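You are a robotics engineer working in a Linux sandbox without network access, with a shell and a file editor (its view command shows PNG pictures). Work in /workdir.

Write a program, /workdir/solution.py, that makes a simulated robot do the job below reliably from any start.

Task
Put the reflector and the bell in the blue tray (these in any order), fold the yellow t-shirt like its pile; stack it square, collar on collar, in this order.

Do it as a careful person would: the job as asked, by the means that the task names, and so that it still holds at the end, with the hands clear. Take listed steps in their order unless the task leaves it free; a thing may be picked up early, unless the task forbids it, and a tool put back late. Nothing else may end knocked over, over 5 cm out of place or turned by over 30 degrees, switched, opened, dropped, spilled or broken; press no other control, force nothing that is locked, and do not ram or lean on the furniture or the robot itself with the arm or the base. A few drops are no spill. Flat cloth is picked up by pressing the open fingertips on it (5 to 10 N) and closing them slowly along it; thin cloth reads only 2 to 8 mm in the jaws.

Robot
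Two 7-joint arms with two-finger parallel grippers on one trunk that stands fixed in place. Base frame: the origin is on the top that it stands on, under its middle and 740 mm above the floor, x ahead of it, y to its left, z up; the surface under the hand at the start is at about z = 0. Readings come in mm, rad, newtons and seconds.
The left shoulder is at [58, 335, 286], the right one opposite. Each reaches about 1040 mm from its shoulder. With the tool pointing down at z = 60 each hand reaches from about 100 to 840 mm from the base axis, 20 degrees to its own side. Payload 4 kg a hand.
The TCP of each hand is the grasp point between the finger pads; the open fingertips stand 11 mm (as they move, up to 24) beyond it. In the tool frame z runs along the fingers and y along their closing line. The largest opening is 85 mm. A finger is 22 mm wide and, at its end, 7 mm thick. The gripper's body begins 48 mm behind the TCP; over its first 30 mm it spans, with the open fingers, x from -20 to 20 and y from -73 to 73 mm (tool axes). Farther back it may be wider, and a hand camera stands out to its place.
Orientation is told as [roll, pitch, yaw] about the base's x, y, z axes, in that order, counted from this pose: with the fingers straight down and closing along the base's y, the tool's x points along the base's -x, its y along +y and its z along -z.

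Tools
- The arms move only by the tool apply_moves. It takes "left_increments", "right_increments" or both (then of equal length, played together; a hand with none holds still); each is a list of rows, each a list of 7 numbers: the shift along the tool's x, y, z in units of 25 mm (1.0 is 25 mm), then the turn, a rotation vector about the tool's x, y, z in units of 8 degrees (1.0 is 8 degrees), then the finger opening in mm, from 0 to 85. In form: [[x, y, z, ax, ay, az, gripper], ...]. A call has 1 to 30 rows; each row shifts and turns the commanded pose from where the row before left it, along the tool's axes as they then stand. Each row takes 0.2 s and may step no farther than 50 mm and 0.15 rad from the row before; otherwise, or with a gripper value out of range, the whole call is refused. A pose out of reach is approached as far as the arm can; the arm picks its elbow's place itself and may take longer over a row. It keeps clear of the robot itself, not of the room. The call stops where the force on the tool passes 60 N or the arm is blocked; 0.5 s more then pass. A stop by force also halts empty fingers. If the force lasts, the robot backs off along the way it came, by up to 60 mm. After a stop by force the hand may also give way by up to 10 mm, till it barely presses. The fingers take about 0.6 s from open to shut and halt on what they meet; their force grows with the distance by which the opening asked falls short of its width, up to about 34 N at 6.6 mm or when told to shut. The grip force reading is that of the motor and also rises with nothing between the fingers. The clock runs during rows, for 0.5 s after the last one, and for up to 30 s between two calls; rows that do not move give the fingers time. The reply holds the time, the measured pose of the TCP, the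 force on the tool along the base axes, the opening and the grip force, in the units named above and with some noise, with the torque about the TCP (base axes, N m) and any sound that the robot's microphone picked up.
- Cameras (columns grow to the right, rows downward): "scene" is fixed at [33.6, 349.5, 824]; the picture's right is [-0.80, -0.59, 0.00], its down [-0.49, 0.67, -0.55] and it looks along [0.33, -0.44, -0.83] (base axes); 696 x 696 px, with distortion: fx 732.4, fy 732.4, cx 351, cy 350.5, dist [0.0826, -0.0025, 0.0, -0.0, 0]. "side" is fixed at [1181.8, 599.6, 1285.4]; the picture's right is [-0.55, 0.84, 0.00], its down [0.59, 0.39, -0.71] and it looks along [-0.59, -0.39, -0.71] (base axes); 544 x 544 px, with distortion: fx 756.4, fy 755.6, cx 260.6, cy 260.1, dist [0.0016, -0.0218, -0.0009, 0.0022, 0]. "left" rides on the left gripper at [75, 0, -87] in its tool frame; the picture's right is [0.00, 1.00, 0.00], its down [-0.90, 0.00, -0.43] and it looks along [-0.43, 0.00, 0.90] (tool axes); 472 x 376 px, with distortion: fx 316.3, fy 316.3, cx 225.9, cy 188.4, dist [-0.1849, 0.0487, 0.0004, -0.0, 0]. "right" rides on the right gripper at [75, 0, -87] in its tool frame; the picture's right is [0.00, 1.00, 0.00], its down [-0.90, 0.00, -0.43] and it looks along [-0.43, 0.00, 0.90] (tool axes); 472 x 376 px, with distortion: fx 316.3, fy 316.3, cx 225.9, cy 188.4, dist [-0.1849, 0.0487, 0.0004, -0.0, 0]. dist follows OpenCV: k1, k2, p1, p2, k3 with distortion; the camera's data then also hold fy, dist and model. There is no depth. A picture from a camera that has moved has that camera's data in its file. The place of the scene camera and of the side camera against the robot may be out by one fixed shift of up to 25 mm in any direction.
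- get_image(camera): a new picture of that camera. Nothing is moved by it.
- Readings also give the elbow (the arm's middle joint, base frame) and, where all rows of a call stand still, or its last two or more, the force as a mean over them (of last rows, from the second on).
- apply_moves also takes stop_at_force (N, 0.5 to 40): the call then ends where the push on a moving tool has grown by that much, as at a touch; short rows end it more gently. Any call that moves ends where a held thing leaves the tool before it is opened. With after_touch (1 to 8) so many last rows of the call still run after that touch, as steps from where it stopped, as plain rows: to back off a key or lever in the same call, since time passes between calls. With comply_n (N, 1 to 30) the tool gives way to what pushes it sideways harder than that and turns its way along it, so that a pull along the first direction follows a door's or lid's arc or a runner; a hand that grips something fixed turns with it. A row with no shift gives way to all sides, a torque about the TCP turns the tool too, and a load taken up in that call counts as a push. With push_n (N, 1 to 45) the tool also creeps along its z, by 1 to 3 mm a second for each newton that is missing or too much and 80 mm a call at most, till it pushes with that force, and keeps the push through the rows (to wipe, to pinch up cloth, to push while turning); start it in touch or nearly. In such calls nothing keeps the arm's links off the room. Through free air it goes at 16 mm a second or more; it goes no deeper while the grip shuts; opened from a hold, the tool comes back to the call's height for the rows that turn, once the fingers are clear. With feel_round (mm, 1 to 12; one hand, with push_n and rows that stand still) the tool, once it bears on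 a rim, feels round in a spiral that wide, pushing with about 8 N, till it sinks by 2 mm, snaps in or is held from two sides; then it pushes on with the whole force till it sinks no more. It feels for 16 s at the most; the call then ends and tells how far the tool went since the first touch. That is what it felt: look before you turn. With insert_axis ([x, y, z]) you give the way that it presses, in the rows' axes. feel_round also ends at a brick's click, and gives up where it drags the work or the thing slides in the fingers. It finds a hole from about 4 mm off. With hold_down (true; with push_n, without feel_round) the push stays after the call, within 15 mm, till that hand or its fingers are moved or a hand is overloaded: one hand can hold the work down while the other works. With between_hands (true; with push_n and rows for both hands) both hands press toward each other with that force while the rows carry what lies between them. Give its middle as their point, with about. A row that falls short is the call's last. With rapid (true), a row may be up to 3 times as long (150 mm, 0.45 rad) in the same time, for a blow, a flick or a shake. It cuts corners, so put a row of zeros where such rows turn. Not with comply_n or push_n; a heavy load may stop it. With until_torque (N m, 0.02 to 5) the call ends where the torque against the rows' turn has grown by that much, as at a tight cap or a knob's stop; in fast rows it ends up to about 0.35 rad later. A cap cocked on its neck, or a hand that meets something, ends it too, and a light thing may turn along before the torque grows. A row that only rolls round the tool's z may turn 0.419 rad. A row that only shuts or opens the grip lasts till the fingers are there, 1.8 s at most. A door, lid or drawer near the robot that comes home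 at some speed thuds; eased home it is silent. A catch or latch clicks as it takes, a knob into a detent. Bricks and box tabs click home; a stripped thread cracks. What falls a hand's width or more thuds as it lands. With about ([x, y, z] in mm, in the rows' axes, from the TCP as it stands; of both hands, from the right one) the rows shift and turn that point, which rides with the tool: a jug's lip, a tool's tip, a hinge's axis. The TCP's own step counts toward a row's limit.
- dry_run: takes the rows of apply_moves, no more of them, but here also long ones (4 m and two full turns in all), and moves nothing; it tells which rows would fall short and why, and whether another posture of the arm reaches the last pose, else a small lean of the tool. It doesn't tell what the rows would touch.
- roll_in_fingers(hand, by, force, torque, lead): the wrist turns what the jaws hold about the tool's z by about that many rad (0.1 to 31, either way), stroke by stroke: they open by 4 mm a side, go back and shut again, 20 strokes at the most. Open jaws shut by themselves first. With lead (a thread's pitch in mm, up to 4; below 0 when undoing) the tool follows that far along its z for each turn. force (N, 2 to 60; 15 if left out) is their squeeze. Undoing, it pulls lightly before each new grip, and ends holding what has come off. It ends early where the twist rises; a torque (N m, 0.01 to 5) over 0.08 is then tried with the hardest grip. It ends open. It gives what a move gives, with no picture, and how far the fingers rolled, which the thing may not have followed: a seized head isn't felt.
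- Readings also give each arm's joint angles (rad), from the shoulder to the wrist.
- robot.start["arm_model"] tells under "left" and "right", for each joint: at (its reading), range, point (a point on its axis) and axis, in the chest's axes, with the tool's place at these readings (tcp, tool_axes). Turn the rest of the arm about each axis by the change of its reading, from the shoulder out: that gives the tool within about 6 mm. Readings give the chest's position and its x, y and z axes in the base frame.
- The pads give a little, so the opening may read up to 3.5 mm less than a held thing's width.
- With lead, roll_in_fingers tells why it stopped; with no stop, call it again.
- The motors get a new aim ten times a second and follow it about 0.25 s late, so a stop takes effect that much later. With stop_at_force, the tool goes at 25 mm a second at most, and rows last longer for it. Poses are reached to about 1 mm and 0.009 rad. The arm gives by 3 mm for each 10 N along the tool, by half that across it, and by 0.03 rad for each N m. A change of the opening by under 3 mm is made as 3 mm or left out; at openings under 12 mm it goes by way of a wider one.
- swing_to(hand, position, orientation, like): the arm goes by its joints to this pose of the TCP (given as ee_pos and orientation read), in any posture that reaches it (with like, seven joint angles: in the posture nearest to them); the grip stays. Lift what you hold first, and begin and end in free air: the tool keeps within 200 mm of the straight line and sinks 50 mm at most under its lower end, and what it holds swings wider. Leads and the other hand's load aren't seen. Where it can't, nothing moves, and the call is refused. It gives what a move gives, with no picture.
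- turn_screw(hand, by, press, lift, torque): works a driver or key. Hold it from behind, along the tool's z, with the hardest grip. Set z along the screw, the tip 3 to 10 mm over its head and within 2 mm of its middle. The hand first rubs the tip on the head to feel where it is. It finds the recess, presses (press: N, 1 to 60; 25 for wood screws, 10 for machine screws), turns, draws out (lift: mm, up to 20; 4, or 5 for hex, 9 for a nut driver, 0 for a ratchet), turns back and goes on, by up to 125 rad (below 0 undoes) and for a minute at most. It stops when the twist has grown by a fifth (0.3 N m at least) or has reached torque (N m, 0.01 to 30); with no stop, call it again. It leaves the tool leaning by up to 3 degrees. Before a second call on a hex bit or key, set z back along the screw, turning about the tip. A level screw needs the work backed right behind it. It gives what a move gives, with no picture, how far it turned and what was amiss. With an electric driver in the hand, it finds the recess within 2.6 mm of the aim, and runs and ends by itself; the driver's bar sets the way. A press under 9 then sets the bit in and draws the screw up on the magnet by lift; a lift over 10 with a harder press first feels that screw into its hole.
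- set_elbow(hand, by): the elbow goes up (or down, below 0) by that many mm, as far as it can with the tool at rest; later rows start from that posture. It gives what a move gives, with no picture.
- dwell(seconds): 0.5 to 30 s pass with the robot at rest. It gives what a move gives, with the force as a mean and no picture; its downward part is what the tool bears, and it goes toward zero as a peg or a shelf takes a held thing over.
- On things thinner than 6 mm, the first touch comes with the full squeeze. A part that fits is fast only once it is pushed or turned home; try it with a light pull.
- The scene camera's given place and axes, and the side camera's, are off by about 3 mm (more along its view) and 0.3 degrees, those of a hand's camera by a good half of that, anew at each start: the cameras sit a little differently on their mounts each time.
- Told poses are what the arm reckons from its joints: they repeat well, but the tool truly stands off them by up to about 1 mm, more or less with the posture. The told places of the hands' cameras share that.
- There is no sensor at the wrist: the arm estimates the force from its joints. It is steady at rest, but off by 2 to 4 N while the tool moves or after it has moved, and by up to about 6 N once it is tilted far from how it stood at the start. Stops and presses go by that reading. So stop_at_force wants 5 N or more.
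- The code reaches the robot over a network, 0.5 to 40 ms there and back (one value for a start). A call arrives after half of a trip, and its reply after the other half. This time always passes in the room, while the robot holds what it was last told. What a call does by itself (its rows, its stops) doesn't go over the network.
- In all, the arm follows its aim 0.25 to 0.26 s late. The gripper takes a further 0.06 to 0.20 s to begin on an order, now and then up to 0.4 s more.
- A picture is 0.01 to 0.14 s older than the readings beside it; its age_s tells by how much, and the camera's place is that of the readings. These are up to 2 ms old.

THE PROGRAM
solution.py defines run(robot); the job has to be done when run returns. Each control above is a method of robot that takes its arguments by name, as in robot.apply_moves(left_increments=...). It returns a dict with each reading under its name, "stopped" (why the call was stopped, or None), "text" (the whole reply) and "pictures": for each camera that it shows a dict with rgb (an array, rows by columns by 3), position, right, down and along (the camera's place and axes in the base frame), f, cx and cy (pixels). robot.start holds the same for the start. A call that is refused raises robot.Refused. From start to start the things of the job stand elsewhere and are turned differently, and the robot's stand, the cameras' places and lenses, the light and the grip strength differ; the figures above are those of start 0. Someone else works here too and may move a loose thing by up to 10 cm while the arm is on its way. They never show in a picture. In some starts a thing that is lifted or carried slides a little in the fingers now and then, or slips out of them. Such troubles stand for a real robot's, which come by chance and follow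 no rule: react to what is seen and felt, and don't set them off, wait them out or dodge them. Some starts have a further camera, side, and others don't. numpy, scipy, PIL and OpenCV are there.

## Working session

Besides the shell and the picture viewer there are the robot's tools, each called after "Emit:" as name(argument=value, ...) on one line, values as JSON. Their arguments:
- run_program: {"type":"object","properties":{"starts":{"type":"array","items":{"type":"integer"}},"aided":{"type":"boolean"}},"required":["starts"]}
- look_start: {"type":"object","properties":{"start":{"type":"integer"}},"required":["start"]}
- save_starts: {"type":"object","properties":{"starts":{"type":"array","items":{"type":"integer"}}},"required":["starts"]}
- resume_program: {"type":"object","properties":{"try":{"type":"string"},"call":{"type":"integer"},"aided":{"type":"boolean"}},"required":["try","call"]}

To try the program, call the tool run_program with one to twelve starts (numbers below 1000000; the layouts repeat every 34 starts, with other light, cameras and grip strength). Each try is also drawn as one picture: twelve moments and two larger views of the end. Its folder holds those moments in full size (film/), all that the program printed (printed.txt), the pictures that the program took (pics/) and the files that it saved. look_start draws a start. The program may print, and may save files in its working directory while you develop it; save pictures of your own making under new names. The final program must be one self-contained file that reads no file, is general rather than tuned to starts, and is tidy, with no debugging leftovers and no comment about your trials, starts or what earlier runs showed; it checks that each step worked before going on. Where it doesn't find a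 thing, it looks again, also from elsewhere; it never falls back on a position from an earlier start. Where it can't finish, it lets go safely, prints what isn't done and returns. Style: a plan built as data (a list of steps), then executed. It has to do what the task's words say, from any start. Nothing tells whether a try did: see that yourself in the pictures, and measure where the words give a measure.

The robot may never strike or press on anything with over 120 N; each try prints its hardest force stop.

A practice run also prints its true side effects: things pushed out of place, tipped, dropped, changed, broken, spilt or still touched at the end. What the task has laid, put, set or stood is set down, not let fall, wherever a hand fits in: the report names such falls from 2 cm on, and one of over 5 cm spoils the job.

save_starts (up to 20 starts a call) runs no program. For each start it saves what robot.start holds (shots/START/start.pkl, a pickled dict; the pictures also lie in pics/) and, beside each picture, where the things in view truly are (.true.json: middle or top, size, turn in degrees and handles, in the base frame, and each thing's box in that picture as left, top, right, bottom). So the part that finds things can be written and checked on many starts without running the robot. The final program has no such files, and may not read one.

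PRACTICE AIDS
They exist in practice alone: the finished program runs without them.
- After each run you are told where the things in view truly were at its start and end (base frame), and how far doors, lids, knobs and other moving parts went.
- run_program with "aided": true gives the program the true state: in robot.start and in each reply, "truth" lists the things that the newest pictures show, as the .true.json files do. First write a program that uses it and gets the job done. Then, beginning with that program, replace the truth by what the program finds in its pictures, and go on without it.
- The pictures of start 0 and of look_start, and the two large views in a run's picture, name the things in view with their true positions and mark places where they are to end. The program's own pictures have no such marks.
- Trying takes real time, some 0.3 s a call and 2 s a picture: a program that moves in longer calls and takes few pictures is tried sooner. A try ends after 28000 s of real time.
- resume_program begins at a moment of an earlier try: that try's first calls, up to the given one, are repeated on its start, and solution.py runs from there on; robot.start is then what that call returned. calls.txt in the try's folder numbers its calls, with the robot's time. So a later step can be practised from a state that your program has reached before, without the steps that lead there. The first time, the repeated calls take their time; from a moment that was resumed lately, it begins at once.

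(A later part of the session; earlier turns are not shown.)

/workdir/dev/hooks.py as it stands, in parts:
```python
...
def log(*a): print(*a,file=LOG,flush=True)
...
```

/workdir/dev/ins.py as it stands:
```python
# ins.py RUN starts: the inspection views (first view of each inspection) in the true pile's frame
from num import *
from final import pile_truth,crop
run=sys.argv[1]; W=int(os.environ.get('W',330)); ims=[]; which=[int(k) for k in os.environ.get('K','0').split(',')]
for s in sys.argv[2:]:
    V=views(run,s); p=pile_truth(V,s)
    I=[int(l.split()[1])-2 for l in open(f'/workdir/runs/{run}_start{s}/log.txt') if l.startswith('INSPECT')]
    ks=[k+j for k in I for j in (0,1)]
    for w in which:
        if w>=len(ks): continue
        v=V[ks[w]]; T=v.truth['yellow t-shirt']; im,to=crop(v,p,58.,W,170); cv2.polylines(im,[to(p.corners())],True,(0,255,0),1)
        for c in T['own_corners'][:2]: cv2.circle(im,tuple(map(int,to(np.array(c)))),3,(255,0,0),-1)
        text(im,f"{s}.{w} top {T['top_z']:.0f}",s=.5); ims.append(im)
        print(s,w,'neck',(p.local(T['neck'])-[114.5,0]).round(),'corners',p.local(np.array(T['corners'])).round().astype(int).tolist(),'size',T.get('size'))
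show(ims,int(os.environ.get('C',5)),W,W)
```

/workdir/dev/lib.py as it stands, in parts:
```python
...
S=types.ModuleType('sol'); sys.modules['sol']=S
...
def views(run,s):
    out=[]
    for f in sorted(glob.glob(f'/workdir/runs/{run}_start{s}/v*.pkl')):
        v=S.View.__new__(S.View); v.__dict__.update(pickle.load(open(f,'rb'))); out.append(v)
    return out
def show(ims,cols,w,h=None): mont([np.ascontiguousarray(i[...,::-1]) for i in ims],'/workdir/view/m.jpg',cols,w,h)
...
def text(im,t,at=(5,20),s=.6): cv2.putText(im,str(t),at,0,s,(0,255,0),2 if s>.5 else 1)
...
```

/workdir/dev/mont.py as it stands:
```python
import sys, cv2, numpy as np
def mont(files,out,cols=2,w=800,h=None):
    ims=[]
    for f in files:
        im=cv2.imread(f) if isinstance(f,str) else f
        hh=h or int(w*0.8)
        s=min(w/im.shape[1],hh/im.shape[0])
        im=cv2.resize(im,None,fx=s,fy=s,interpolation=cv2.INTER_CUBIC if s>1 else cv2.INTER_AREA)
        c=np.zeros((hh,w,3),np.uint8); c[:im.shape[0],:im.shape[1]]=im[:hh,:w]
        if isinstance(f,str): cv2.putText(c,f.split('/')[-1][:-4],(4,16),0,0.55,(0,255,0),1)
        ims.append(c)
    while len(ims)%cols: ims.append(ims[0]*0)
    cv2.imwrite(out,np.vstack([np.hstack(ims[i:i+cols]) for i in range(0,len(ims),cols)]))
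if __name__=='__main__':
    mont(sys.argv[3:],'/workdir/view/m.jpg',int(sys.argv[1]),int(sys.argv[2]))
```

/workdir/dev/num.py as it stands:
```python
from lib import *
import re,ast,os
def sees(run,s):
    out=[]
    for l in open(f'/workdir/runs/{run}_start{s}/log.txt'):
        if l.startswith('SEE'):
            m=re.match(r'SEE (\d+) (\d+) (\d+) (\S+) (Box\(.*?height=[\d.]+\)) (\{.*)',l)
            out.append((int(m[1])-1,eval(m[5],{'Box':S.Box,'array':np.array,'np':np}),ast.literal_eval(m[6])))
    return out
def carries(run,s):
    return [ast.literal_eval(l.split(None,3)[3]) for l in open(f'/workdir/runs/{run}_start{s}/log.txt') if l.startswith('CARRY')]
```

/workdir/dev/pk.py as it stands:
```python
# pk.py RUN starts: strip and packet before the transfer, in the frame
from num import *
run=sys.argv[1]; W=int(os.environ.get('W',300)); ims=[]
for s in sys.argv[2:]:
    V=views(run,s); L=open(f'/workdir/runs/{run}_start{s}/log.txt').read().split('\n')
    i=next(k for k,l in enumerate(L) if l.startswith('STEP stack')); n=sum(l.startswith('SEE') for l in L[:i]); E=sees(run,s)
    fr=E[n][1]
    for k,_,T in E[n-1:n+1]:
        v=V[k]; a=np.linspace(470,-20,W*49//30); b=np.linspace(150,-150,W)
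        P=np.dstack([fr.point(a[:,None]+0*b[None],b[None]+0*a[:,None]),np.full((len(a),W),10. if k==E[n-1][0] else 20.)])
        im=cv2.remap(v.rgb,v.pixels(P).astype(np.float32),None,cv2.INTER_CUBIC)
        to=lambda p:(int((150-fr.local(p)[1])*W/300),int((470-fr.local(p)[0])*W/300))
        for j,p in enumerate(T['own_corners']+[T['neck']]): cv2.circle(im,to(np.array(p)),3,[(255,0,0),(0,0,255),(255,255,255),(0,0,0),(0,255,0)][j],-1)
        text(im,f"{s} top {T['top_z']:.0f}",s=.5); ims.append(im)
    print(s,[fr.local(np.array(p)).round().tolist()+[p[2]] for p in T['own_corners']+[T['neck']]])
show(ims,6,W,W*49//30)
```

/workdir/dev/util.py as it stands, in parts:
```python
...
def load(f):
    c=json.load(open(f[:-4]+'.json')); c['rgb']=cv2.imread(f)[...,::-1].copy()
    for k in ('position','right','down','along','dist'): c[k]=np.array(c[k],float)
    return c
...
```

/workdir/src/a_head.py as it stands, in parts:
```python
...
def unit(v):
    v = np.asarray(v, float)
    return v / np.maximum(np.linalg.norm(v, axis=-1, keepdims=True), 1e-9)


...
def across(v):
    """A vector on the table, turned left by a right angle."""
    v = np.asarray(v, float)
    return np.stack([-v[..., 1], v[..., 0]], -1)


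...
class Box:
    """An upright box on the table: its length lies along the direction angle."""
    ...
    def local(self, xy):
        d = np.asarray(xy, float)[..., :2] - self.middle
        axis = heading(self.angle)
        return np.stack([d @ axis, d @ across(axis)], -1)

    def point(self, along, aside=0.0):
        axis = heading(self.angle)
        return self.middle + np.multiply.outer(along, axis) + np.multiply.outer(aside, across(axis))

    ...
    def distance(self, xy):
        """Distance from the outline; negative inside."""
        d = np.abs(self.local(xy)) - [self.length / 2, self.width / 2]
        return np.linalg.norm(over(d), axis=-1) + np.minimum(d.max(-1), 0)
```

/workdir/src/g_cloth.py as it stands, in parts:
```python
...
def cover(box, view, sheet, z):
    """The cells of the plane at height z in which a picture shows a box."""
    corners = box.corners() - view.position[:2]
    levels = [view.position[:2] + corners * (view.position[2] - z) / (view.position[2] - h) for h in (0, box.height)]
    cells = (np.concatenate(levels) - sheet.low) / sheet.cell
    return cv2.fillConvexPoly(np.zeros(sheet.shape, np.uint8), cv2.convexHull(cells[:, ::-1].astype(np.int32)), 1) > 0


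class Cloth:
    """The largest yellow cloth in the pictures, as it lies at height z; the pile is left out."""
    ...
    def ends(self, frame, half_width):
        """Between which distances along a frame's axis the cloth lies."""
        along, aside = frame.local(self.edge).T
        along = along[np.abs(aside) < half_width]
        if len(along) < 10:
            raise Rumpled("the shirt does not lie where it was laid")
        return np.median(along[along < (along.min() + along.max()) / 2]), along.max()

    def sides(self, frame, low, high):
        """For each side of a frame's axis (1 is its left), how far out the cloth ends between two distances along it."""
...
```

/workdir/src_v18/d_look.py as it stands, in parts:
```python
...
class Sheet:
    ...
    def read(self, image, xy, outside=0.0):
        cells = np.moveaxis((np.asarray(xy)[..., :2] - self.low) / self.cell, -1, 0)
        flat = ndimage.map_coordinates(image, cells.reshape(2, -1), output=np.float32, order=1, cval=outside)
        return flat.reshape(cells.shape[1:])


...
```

View /workdir/view/m.jpg

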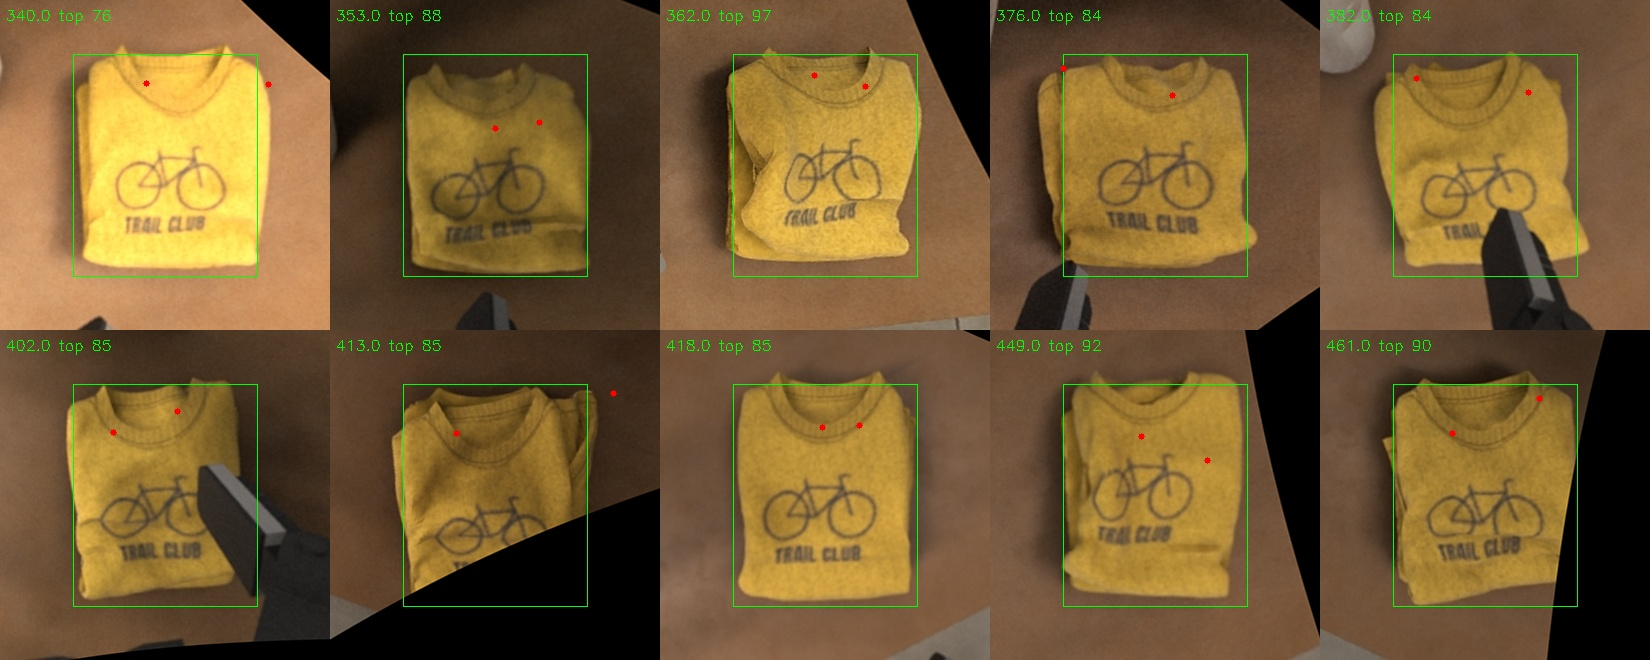

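```bash
cd /workdir/dev; export OMP_NUM_THREADS=1; sed -i 's/show(ims,6,W,W\*49\/\/30)/show(ims,int(os.environ.get("C",6)),W,W*49\/\/30)/' pk.py; C=8 W=230 python3 pk.py 021 340 353 362 376 382 402 413 418 434 449 457 461
```

```text
340 [[399.0, -34.0, 34.0], [376.0, 13.0, 35.0], [348.0, -21.0, 9.0], [355.0, 31.0, 12.0], [424.0, -2.0, -12.0]]
353 [[313.0, -13.0, 56.0], [382.0, 18.0, 27.0], [321.0, -39.0, 13.0], [346.0, -28.0, 10.0], [415.0, -17.0, -15.0]]
362 [[322.0, -16.0, 65.0], [374.0, 13.0, 55.0], [347.0, -33.0, 4.0], [346.0, 27.0, 12.0], [412.0, -1.0, -15.0]]
376 [[365.0, -11.0, 58.0], [344.0, 16.0, 69.0], [317.0, -27.0, 7.0], [330.0, 34.0, 13.0], [396.0, 17.0, -32.0]]
382 [[424.0, -17.0, 10.0], [427.0, 51.0, 17.0], [325.0, -24.0, 7.0], [346.0, 36.0, 19.0], [432.0, -5.0, 2.0]]
402 [[383.0, -36.0, 18.0], [330.0, 14.0, 65.0], [347.0, -16.0, 8.0], [314.0, 49.0, 10.0], [401.0, 12.0, -21.0]]
413 [[393.0, -28.0, 13.0], [380.0, 20.0, 12.0], [290.0, -23.0, 13.0], [318.0, 47.0, 13.0], [402.0, 12.0, 2.0]]
418 [[397.0, 7.0, 26.0], [401.0, 14.0, 25.0], [357.0, -28.0, 7.0], [367.0, 18.0, 15.0], [430.0, 1.0, 2.0]]
434 [[370.0, -11.0, -67.0], [364.0, 38.0, -66.0], [315.0, -26.0, 7.0], [356.0, 26.0, 7.0], [346.0, -17.0, -73.0]]
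449 [[378.0, -3.0, 36.0], [364.0, 25.0, 25.0], [341.0, -35.0, 8.0], [346.0, 13.0, 28.0], [411.0, -10.0, -33.0]]
457 [[326.0, -9.0, 50.0], [366.0, 11.0, 57.0], [312.0, -32.0, 15.0], [323.0, 11.0, 12.0], [402.0, -9.0, 1.0]]
461 [[417.0, -28.0, 16.0], [426.0, 28.0, 5.0], [341.0, -34.0, 17.0], [352.0, 11.0, 11.0], [431.0, 5.0, 2.0]]
```

View /workdir/view/m.jpg

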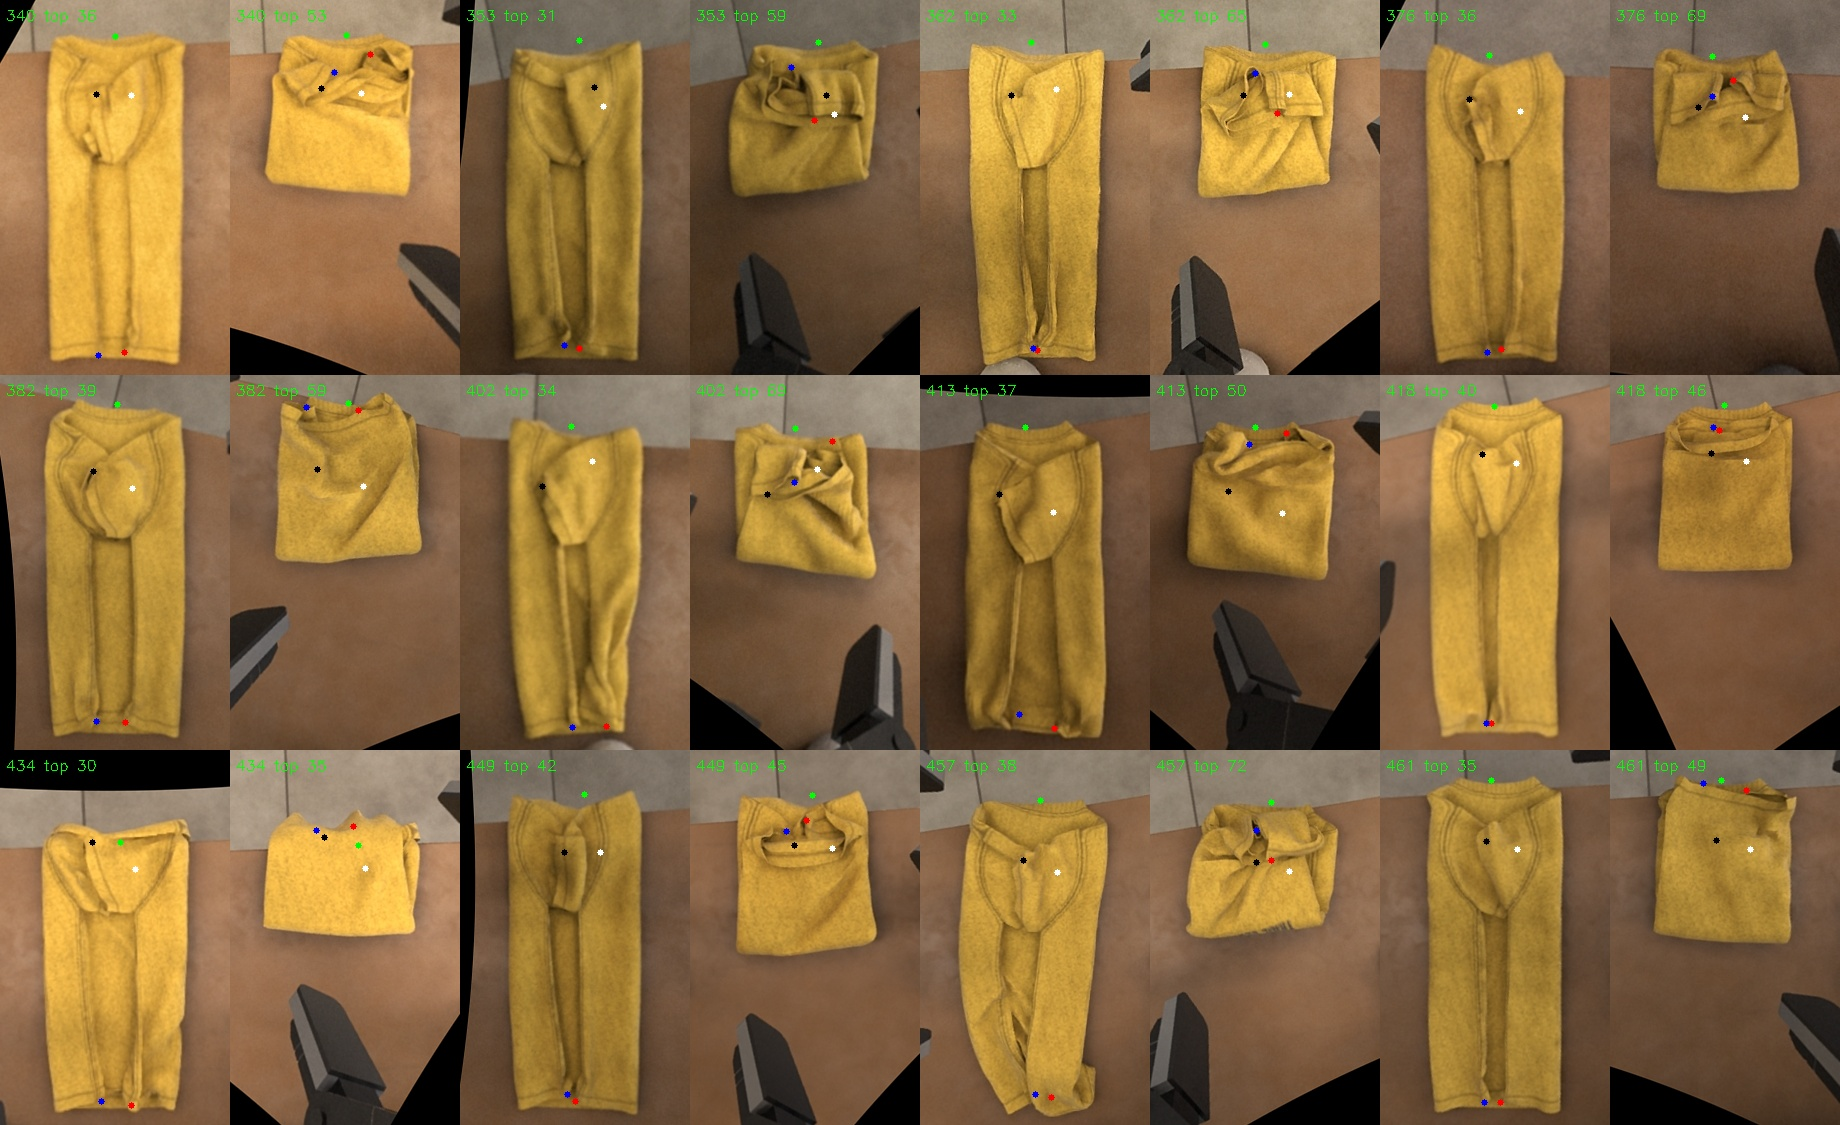

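```bash
cd /workdir/dev; export OMP_NUM_THREADS=1; cat > hang.py <<'E'
from lib import *
import ast,re
for s in sys.argv[2:]:
    L=[l for l in open(f'/workdir/runs/{sys.argv[1]}_start{s}/log.txt') if l.startswith('HANG')][:2]
    out=[]
    for l in L:
        d=ast.literal_eval(l[l.index('{'):]); a,b=np.array(d['left'][:3]),np.array(d['right'][:3]); m=(a+b)/2; e=S.unit((a-b)[:2]); f=-S.across(e)
        g=lambda p:[round((np.array(p)-m)[:2]@e),round((np.array(p)-m)[:2]@f),round(p[2]-m[2])]
        out.append(f"neck {g(d['neck'])} hem {[g(c) for c in d['own_corners'][:2]]}")
    print(s,' | '.join(out))
E
python3 hang.py 021 340 353 362 376 382 402 413 418 449 461; cat > sc.py <<'E'
# sc.py RUN starts: scene camera's picture of the hanging packet
from num import *
import json
run=sys.argv[1]; ims=[]
for s in sys.argv[2:]:
    F=sorted(glob.glob(f'/workdir/runs/{run}_start{s}/pics/*_scene.png'))
    if len(F)<2: continue
    c=json.load(open(F[1][:-3]+'json')); im=cv2.imread(F[1])[...,::-1]
    l=[l for l in open(f'/workdir/runs/{run}_start{s}/log.txt') if l.startswith('HANG')][0]; d=ast.literal_eval(l[l.index('{'):])
    m=(np.array(d['left'][:3])+d['right'][:3])/2-[0,0,100]; q=(m-c['position'])@np.array([c['right'],c['down'],c['along']]).T
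    u=q[:2]/q[2]*c['f']+[c['cx'],c['cy']]; r=170/q[2]*c['f']
    M=np.array([[r/160,0,u[0]-r],[0,r/160,u[1]-r]]); im=cv2.warpAffine(np.ascontiguousarray(im),M,(320,320),flags=cv2.WARP_INVERSE_MAP|cv2.INTER_CUBIC); text(im,s); ims.append(im)
show(ims,5,320,320)
E
python3 sc.py 021 340 353 362 376 382 402 413 418 449 461
```

```text
340 neck [-18, -18, -197] hem [[-39, 10, -168], [72, 18, -181]] | neck [8, -191, -17] hem [[-21, -157, -14], [105, -156, -21]]
353 neck [-33, -29, -184] hem [[-5, 10, -201], [29, -4, -154]] | neck [-14, -177, -15] hem [[-3, -124, -15], [42, -129, 2]]
362 neck [3, -10, -189] hem [[-4, 24, -187], [35, 10, -166]] | neck [9, -177, -16] hem [[-9, -158, -5], [44, -145, -3]]
376 neck [17, -26, -173] hem [[-70, 29, -177], [19, 31, -178]] | neck [13, -153, -18] hem [[-91, -152, -15], [21, -124, 3]]
382 neck [-30, -28, -169] hem [[-68, -7, -168], [40, 14, -163]] | neck [-23, -160, -15] hem [[-73, -154, -10], [42, -137, -13]]
402 neck [9, -29, -176] hem [[-46, 9, -139], [12, -1, -190]] | neck [-10, -161, -6] hem [[-55, -120, -9], [11, -143, -12]]
413 neck [0, -11, -176] hem [[-38, 20, -152], [85, 33, -187]] | neck [-3, -162, -7] hem [[-37, -131, 8], [126, -174, -31]]
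418 neck [4, -31, -205] hem [[3, 24, -167], [38, 13, -172]] | neck [8, -193, -18] hem [[1, -149, -12], [39, -150, -5]]
449 neck [-9, -12, -210] hem [[-5, 45, -141], [34, 17, -132]] | neck [-5, -186, -20] hem [[-17, -125, -10], [51, -101, -2]]
461 neck [0, -49, -169] hem [[-24, 31, -150], [41, 17, -173]] | neck [-1, -172, -14] hem [[-33, -125, -14], [58, -158, -5]]
```

View /workdir/view/m.jpg

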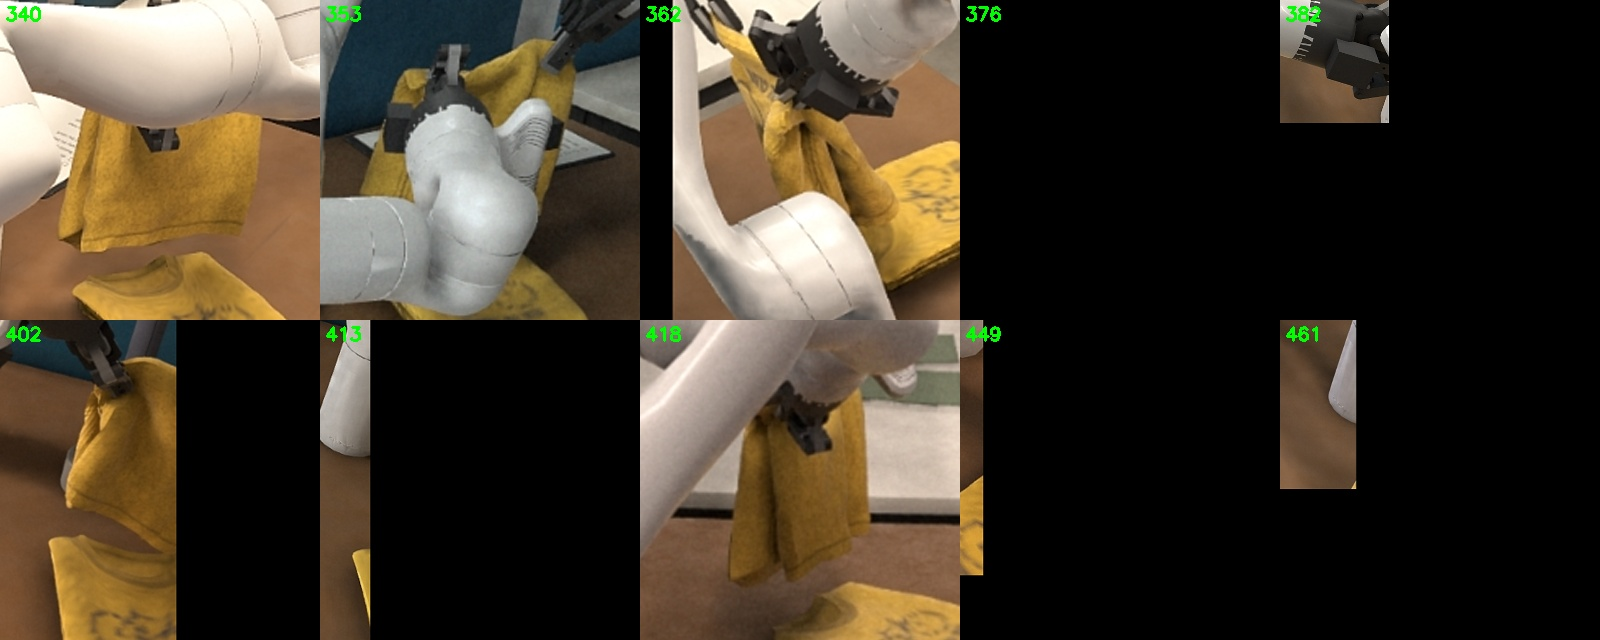

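```bash
cd /workdir/dev; export OMP_NUM_THREADS=1; ls ../runs/021_start362/film; cat > ob.py <<'E'
# ob.py RUN starts: oblique end views from the film
from num import *
run=sys.argv[1]; ims=[]
for s in sys.argv[2:]:
    im=cv2.imread(f'/workdir/runs/{run}_start{s}/film.png'); print(im.shape); ims.append(im)
mont(ims[:1],'/workdir/view/m.jpg',1,1500,int(1500*im.shape[0]/im.shape[1]))
E
python3 ob.py 021 362
```

```text
00_0s.png
01_21s.png
02_43s.png
03_63s.png
04_78s.png
05_110s.png
06_129s.png
07_156s.png
08_186s.png
09_227s.png
10_255s.png
11_287s.png
(1000, 1280, 3)
```

View /workdir/view/m.jpg

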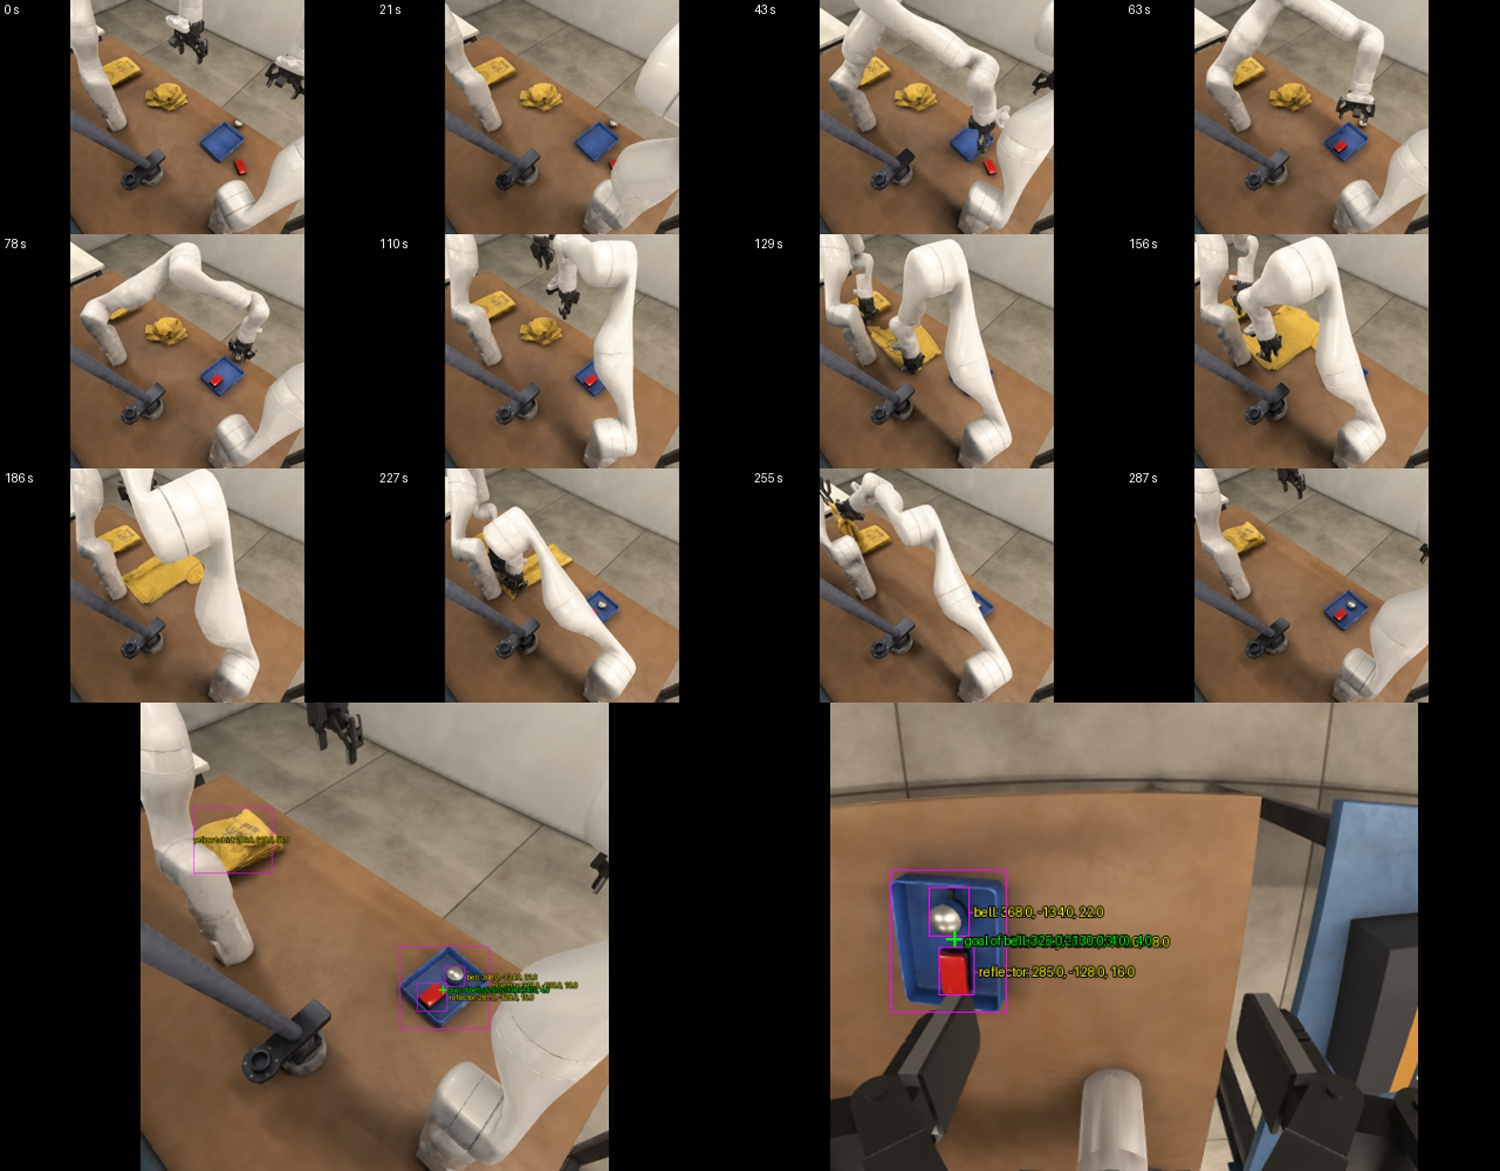

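```bash
cd /workdir/dev; export OMP_NUM_THREADS=1; K=1,2 C=6 W=290 python3 ins.py 021 340 353 362 376 382 402 413 418 449 461; for s in 340 353 362 376 382 402 413 418 449 461; do grep -A5 NUDGE ../runs/021_start$s/log.txt | awk '/NUDGE/{print $1,$4,$5,$6} /LOWER/{print}' | tr '\n' ' '; grep -A1 LOWER ../runs/021_start$s/log.txt | tail -1 | cut -c1-200; done
```

```text
340 1 neck [ 4. -9.] corners [[104, 78], [-92, 88], [-99, -88], [81, -116]] size None
340 2 neck [4. 2.] corners [[102, 88], [-95, 89], [-94, -91], [81, -115]] size None
353 1 neck [-22.  11.] corners [[88, 88], [-96, 80], [-107, -91], [84, -68]] size None
353 2 neck [-13.  -2.] corners [[92, 74], [-91, 77], [-111, -93], [84, -85]] size None
362 1 neck [-1. -6.] corners [[95, 92], [-63, 85], [-91, -80], [105, -94]] size None
362 2 neck [0. 6.] corners [[101, 95], [-66, 86], [-91, -80], [110, -81]] size None
376 1 neck [-12.  -9.] corners [[98, -84], [96, 104], [-87, 93], [-81, -86]] size None
376 2 neck [-6.  5.] corners [[104, -69], [98, 104], [-93, 93], [-76, -84]] size None
382 1 neck [-16.  22.] corners [[97, 103], [-101, 84], [-87, -103], [120, -30]] size None
382 2 neck [-13.  10.] corners [[96, 104], [-100, 85], [-91, -104], [106, -60]] size None
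402 1 neck [-8.  7.] corners [[109, -67], [92, 95], [-101, 86], [-76, -84]] size None
402 2 neck [-5. -6.] corners [[113, -79], [90, 90], [-100, 86], [-78, -85]] size None
413 1 neck [-20.   4.] corners [[105, -121], [75, 92], [-101, 83], [-103, -87]] size None
413 2 neck [-18.  -5.] corners [[103, -120], [58, 104], [-104, 78], [-103, -87]] size None
418 1 neck [-0. -4.] corners [[107, 86], [-96, 78], [-96, -85], [129, -54]] size None
418 2 neck [ 3. 13.] corners [[103, 101], [-100, 79], [-90, -83], [133, -37]] size None
449 1 neck [7. 0.] corners [[120, 71], [-76, 95], [-101, -70], [117, -90]] size None
449 2 neck [ 8. -0.] corners [[123, 70], [-75, 92], [-106, -71], [109, -106]] size None
461 1 neck [-3.  4.] corners [[98, -90], [99, 85], [-97, 76], [-87, -81]] size None
461 2 neck [-1. -9.] corners [[97, -102], [103, 71], [-94, 75], [-89, -83]] size None
NUDGE left 18.0 50.0 LOWER 3.811362560123321 116 apply_moves t 302.8 real 37 None [('l', [195.6, 451.8, 74.6], [3.6, 0.8, 0.6], 50.4), ('r', [510.4, -167.1, 403.4], [1.5, 0.8, -0.6], 84.8)] elb 18.0 18.0
NUDGE left -18.0 50.0 LOWER 2.211967177738792 106 apply_moves t 267.5 real 45 None [('l', [125.8, 604.4, 72.8], [0.4, -2.3, 3.2], 50.3), ('r', [220.3, 360.5, 298.7], [0.9, -1.6, -3.0], 84.7)] elb 78.0 103.0
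NUDGE left 18.0 50.0 LOWER 1.7003791478591737 118 apply_moves t 273.1 real 28 None [('l', [226.5, 568.0, 72.9], [0.5, 2.1, 2.0], 49.9), ('r', [243.7, 373.5, 299.4], [0.2, 1.5, 1.3], 85.3)] elb 33.0 36.0
NUDGE left 18.0 50.0 LOWER 0.8298333408722698 112 apply_moves t 290.9 real 42 None [('l', [141.7, 480.4, 71.3], [0.1, -0.4, 0.4], 50.4), ('r', [510.2, -164.5, 264.5], [0.7, 1.6, -0.8], 84.8)] elb 2.0 40.0
NUDGE left -22.24730102696585 50.0 LOWER 4.038521165935741 117 apply_moves t 288.0 real 71 None [('l', [248.9, 490.6, 72.4], [-1.0, -2.2, 6.5], 50.8), ('r', [511.8, -165.7, 263.7], [0.4, -1.2, 1.2], 85.2)] elb 66.0 24.0
NUDGE right -20.19821195013168 50.0 LOWER 2.000599995000009 123 apply_moves t 281.2 real 48 None [('l', [512.3, 166.0, 263.7], [0.3, -1.1, 0.4], 85.2), ('r', [165.6, 121.8, 72.2], [0.9, 0.1, 2.4], 50.4)] elb 48.0 96.0
NUDGE left -18.0 0.0 LOWER 0.5120028597909965 107 apply_moves t 269.0 real 40 None [('l', [283.8, 531.9, 72.5], [0.6, -2.7, 2.9], 0.0), ('r', [509.6, -166.8, 263.9], [0.6, -0.8, -0.1], 85.3)] elb 27.0 128.0
NUDGE left 18.0 0.0 LOWER 3.5994628318361706 124 apply_moves t 287.7 real 36 None [('l', [316.1, 511.5, 73.8], [0.2, 2.6, 2.3], 0.0), ('r', [510.6, -164.8, 266.0], [0.5, 0.3, -0.4], 33.7)] elb 70.0 12.0
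NUDGE left -18.0 0.0 LOWER 2.412002859791002 124 apply_moves t 286.2 real 39 None [('l', [324.5, 574.3, 74.4], [-0.1, -1.3, 2.3], 0.0), ('r', [512.0, -166.5, 404.4], [0.4, -1.3, -0.3], 85.1)] elb 14.0 34.0
NUDGE left -18.0 0.0 LOWER 2.7873036119682553 120 apply_moves t 295.3 real 33 None [('l', [245.0, 596.8, 74.4], [1.2, -2.8, 4.5], 0.0), ('r', [269.3, 332.0, 370.8], [1.1, 1.8, 1.2], 85.1)] elb 58.0 83.0
```

View /workdir/view/m.jpg

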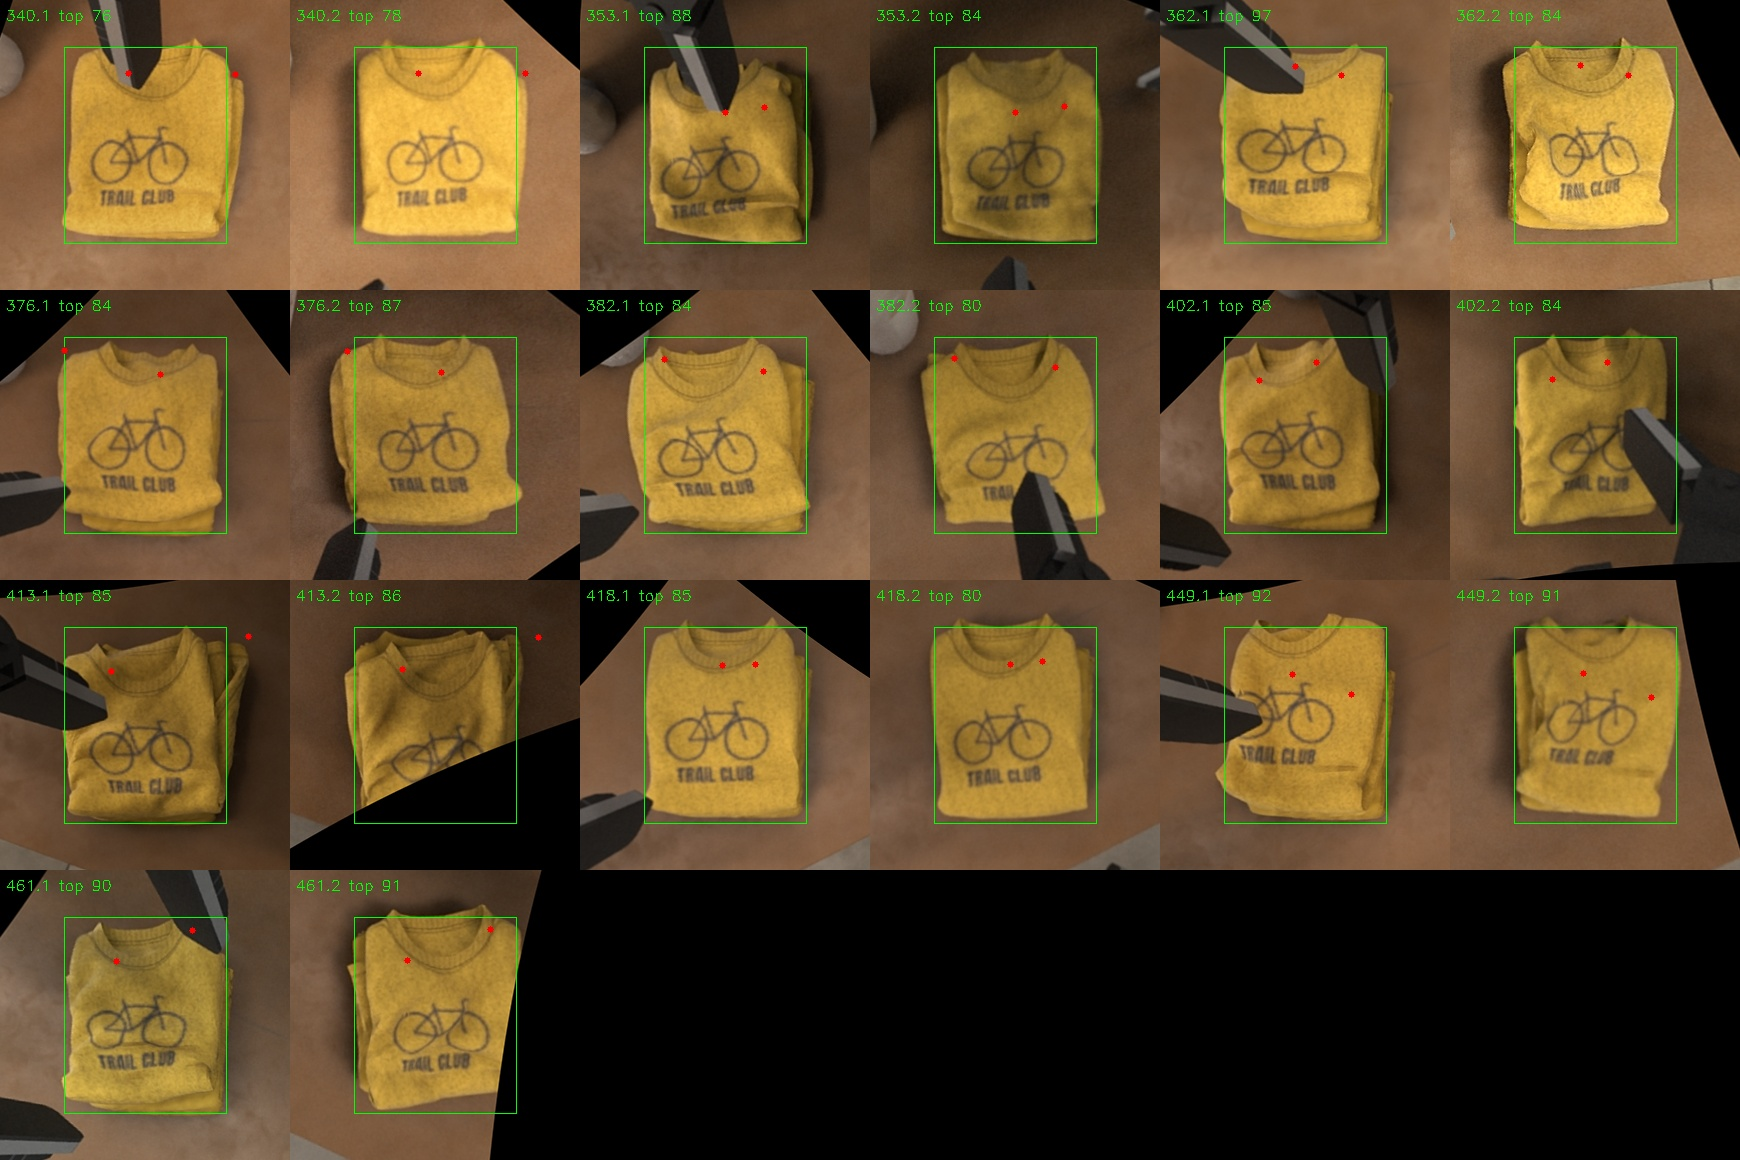

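```bash
cd /workdir/dev; export OMP_NUM_THREADS=1; cat > hf.py <<'E'
# hf.py RUN starts: half fold calibration
from num import *
run=sys.argv[1]
for s in sys.argv[2:]:
    V=views(run,s); L=open(f'/workdir/runs/{run}_start{s}/log.txt').read().split('\n'); E=sees(run,s)
    try: i=next(k for k,l in enumerate(L) if l.startswith('STEP fold the shirt in half')); j=next(k for k,l in enumerate(L) if l.startswith('STEP stack'))
    except StopIteration: continue
    c=next(l for l in L[i:] if l.startswith('CARRY ')); C=ast.literal_eval(c.split(None,3)[3]); st=pickle.load(open(f'/workdir/runs/{run}_start{s}/state{int(c.split()[1]):03d}.pkl','rb'))
    fr=S.Box(**st['frame']); tb=S.Box(**st['table']); n0=sum(l.startswith('SEE') for l in L[:i])-1; n=sum(l.startswith('SEE') for l in L[:j])
    edge=next(a for a in range(100,900) if tb.distance(fr.point(a))>0)
    T0,T=E[n0][2],E[n][2]; c0=S.Cloth([V[E[n0][0]]],np.array(T0['centre'][:2]),7.); c1=S.Cloth([V[E[n][0]]],np.array(T['centre'][:2]),14.)
    st_=[fr.local(np.array(q[:2]))[0] for q in C.values()]; en=[fr.local(np.array(q[6:8]))[0] for q in C.values()]
    sd=c0.sides(fr,25,90); sh=c0.sides(fr,290,350)
    print(s,'hem x %.0f edge %d'%(fr.middle[0],edge),'neck',round(fr.local(T0['neck'])[0]),T0['neck'][2],'->',round(fr.local(T['neck'])[0]),T['neck'][2],'end0 %.0f'%c0.ends(fr,75)[1],'mirror %.0f'%((np.mean(st_)+np.mean(en))/2),'fold %.0f end %.0f'%(c1.ends(fr,50)[0],c1.ends(fr,75)[1]),'widths %.0f %.0f'%(sd[1]+sd[-1],sh[1]+sh[-1]),'gap',round(float(-np.diff(fr.local(np.array(T0['own_corners'][:2]))[:,1])[0])))
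E
python3 hf.py 021 340 353 362 376 382 402 413 418 434 449 457 461; grep -A14 'STEP fold the shirt in half' ../runs/021_start457/log.txt | cut -c1-250
```

```text
340 hem x 142 edge 411 neck 423 -11.0 -> 424 -12.0 end0 426 mirror 189 fold 220 end 425 widths 172 177 gap -33
353 hem x 115 edge 400 neck 417 -23.0 -> 415 -15.0 end0 415 mirror 185 fold 220 end 417 widths 168 176 gap -20
362 hem x 106 edge 395 neck 414 -19.0 -> 412 -15.0 end0 411 mirror 185 fold 218 end 410 widths 154 172 gap -5
376 hem x 71 edge 383 neck 398 -42.0 -> 396 -32.0 end0 412 mirror 185 fold 219 end 407 widths 167 179 gap -18
382 hem x 131 edge 434 neck 432 2.0 -> 432 2.0 end0 438 mirror 204 fold 229 end 447 widths 172 184 gap -38
402 hem x 116 edge 384 neck 403 -28.0 -> 401 -21.0 end0 412 mirror 185 fold 214 end 407 widths 144 176 gap -45
413 hem x 155 edge 399 neck 402 2.0 -> 402 2.0 end0 409 mirror 185 fold 213 end 407 widths 185 175 gap -47
418 hem x 191 edge 422 neck 429 2.0 -> 430 2.0 end0 438 mirror 202 fold 214 end 435 widths 162 170 gap -6
434 hem x 107 edge 350 neck 349 -69.0 -> 346 -73.0 end0 377 mirror 185 fold 228 end 388 widths 174 190 gap -39
449 hem x 212 edge 390 neck 412 -31.0 -> 411 -33.0 end0 415 mirror 185 fold 203 end 417 widths 165 173 gap -10
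457 hem x 112 edge 399 neck 414 -18.0 -> 407 1.0 end0 419 mirror 185 fold 237 end 406 widths 166 180 gap -32
461 hem x 129 edge 420 neck 431 1.0 -> 431 2.0 end0 434 mirror 198 fold 219 end 437 widths 173 176 gap -21
STEP fold the shirt in half
CARRY 83 11.8 {'left': [149.0, 149.0, 1.0, 187.0, -36.0, -14.0, 461.0, 87.0, 28.0, 187.0, -37.0, -5.0], 'right': [126.0, 32.0, 1.0, -150.0, -18.0, 0.0, 437.0, -29.0, 28.0, -146.0, -28.0, 17.0]}
84 apply_moves t 215.1 real 6 None [('l', [186.1, 187.6, 94.3], [-2.7, 2.5, 1.0], 50.8), ('r', [157.3, 12.4, 96.6], [2.5, 0.2, 0.2], 51.2)] elb 41.0 76.0
85 apply_moves t 216.1 real 6 None [('l', [154.6, 175.2, 37.5], [-0.6, 0.7, 1.7], 50.8), ('r', [142.1, 12.7, 39.5], [2.5, 0.0, 0.0], 51.2)] elb 61.0 83.0
86 apply_moves t 219.8 real 83 None [('l', [157.7, 153.5, 26.9], [-3.5, 3.9, 10.7], 6.0), ('r', [131.7, 33.4, 28.4], [0.6, 0.9, 6.2], 2.8)] elb 68.0 83.0
87 apply_moves t 220.9 real 29 stopped in row 4 (left hand): the held thing left the tool; the commanded pose is now the measured one [('l', [211.7, 140.6, 110.7], [-3.1, 2.5, -0.6], 0.0), ('r', [185.2, 16.0, 112.3], [1.1, 0.0, -0.8], 2.8)] elb 31.0 
88 apply_moves t 222.2 real 35 None [('l', [159.6, 152.7, 25.9], [0.2, -0.9, 12.9], 0.0), ('r', [131.8, 33.3, 30.5], [1.6, 0.1, 9.2], 2.8)] elb 66.0 81.0
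89 apply_moves t 224.5 real 45 None [('l', [216.9, 176.1, 110.2], [-2.8, 0.0, -1.8], 34.0), ('r', [158.5, 31.9, 114.7], [1.6, -0.3, -0.3], 33.6)] elb 36.0 71.0
CARRIED False
SETBACK Setback the hem did not come along
90 apply_moves t 225.8 real 3 None [('l', [234.8, 182.2, 139.0], [-3.3, 1.5, -0.1], 34.0), ('r', [167.4, 31.8, 141.8], [0.8, -0.3, -2.0], 33.6)] elb 31.0 67.0
91 apply_moves t 230.6 real 8 None [('l', [369.2, 58.6, 302.7], [-2.0, 1.3, -0.1], 85.2), ('r', [511.2, -167.2, 261.7], [2.1, 1.1, 0.1], 33.6)] elb 51.0 28.0
VIEW 23 left
SEE 23 92 67772 0.0 Box(middle=array([111.62973537,  95.86766106]), angle=np.float64(-0.19594892167195488), length=0, width=0, height=0.0) {'name': 'yellow t-shirt', 'centre': [323.0, 50.0, 9.0], 'corners': [[109.0, 11.0, 12.0], [480.0, -66.0, 3.0], 
CARRY 92 13.6 {'left': [150.0, 119.0, 1.0, 189.0, -36.0, -15.0, 456.0, 69.0, 28.0, 189.0, -37.0, -6.0], 'right': [131.0, 25.0, 1.0, -148.0, -18.0, -0.0, 445.0, -26.0, 28.0, -142.0, -37.0, 28.0]}
```

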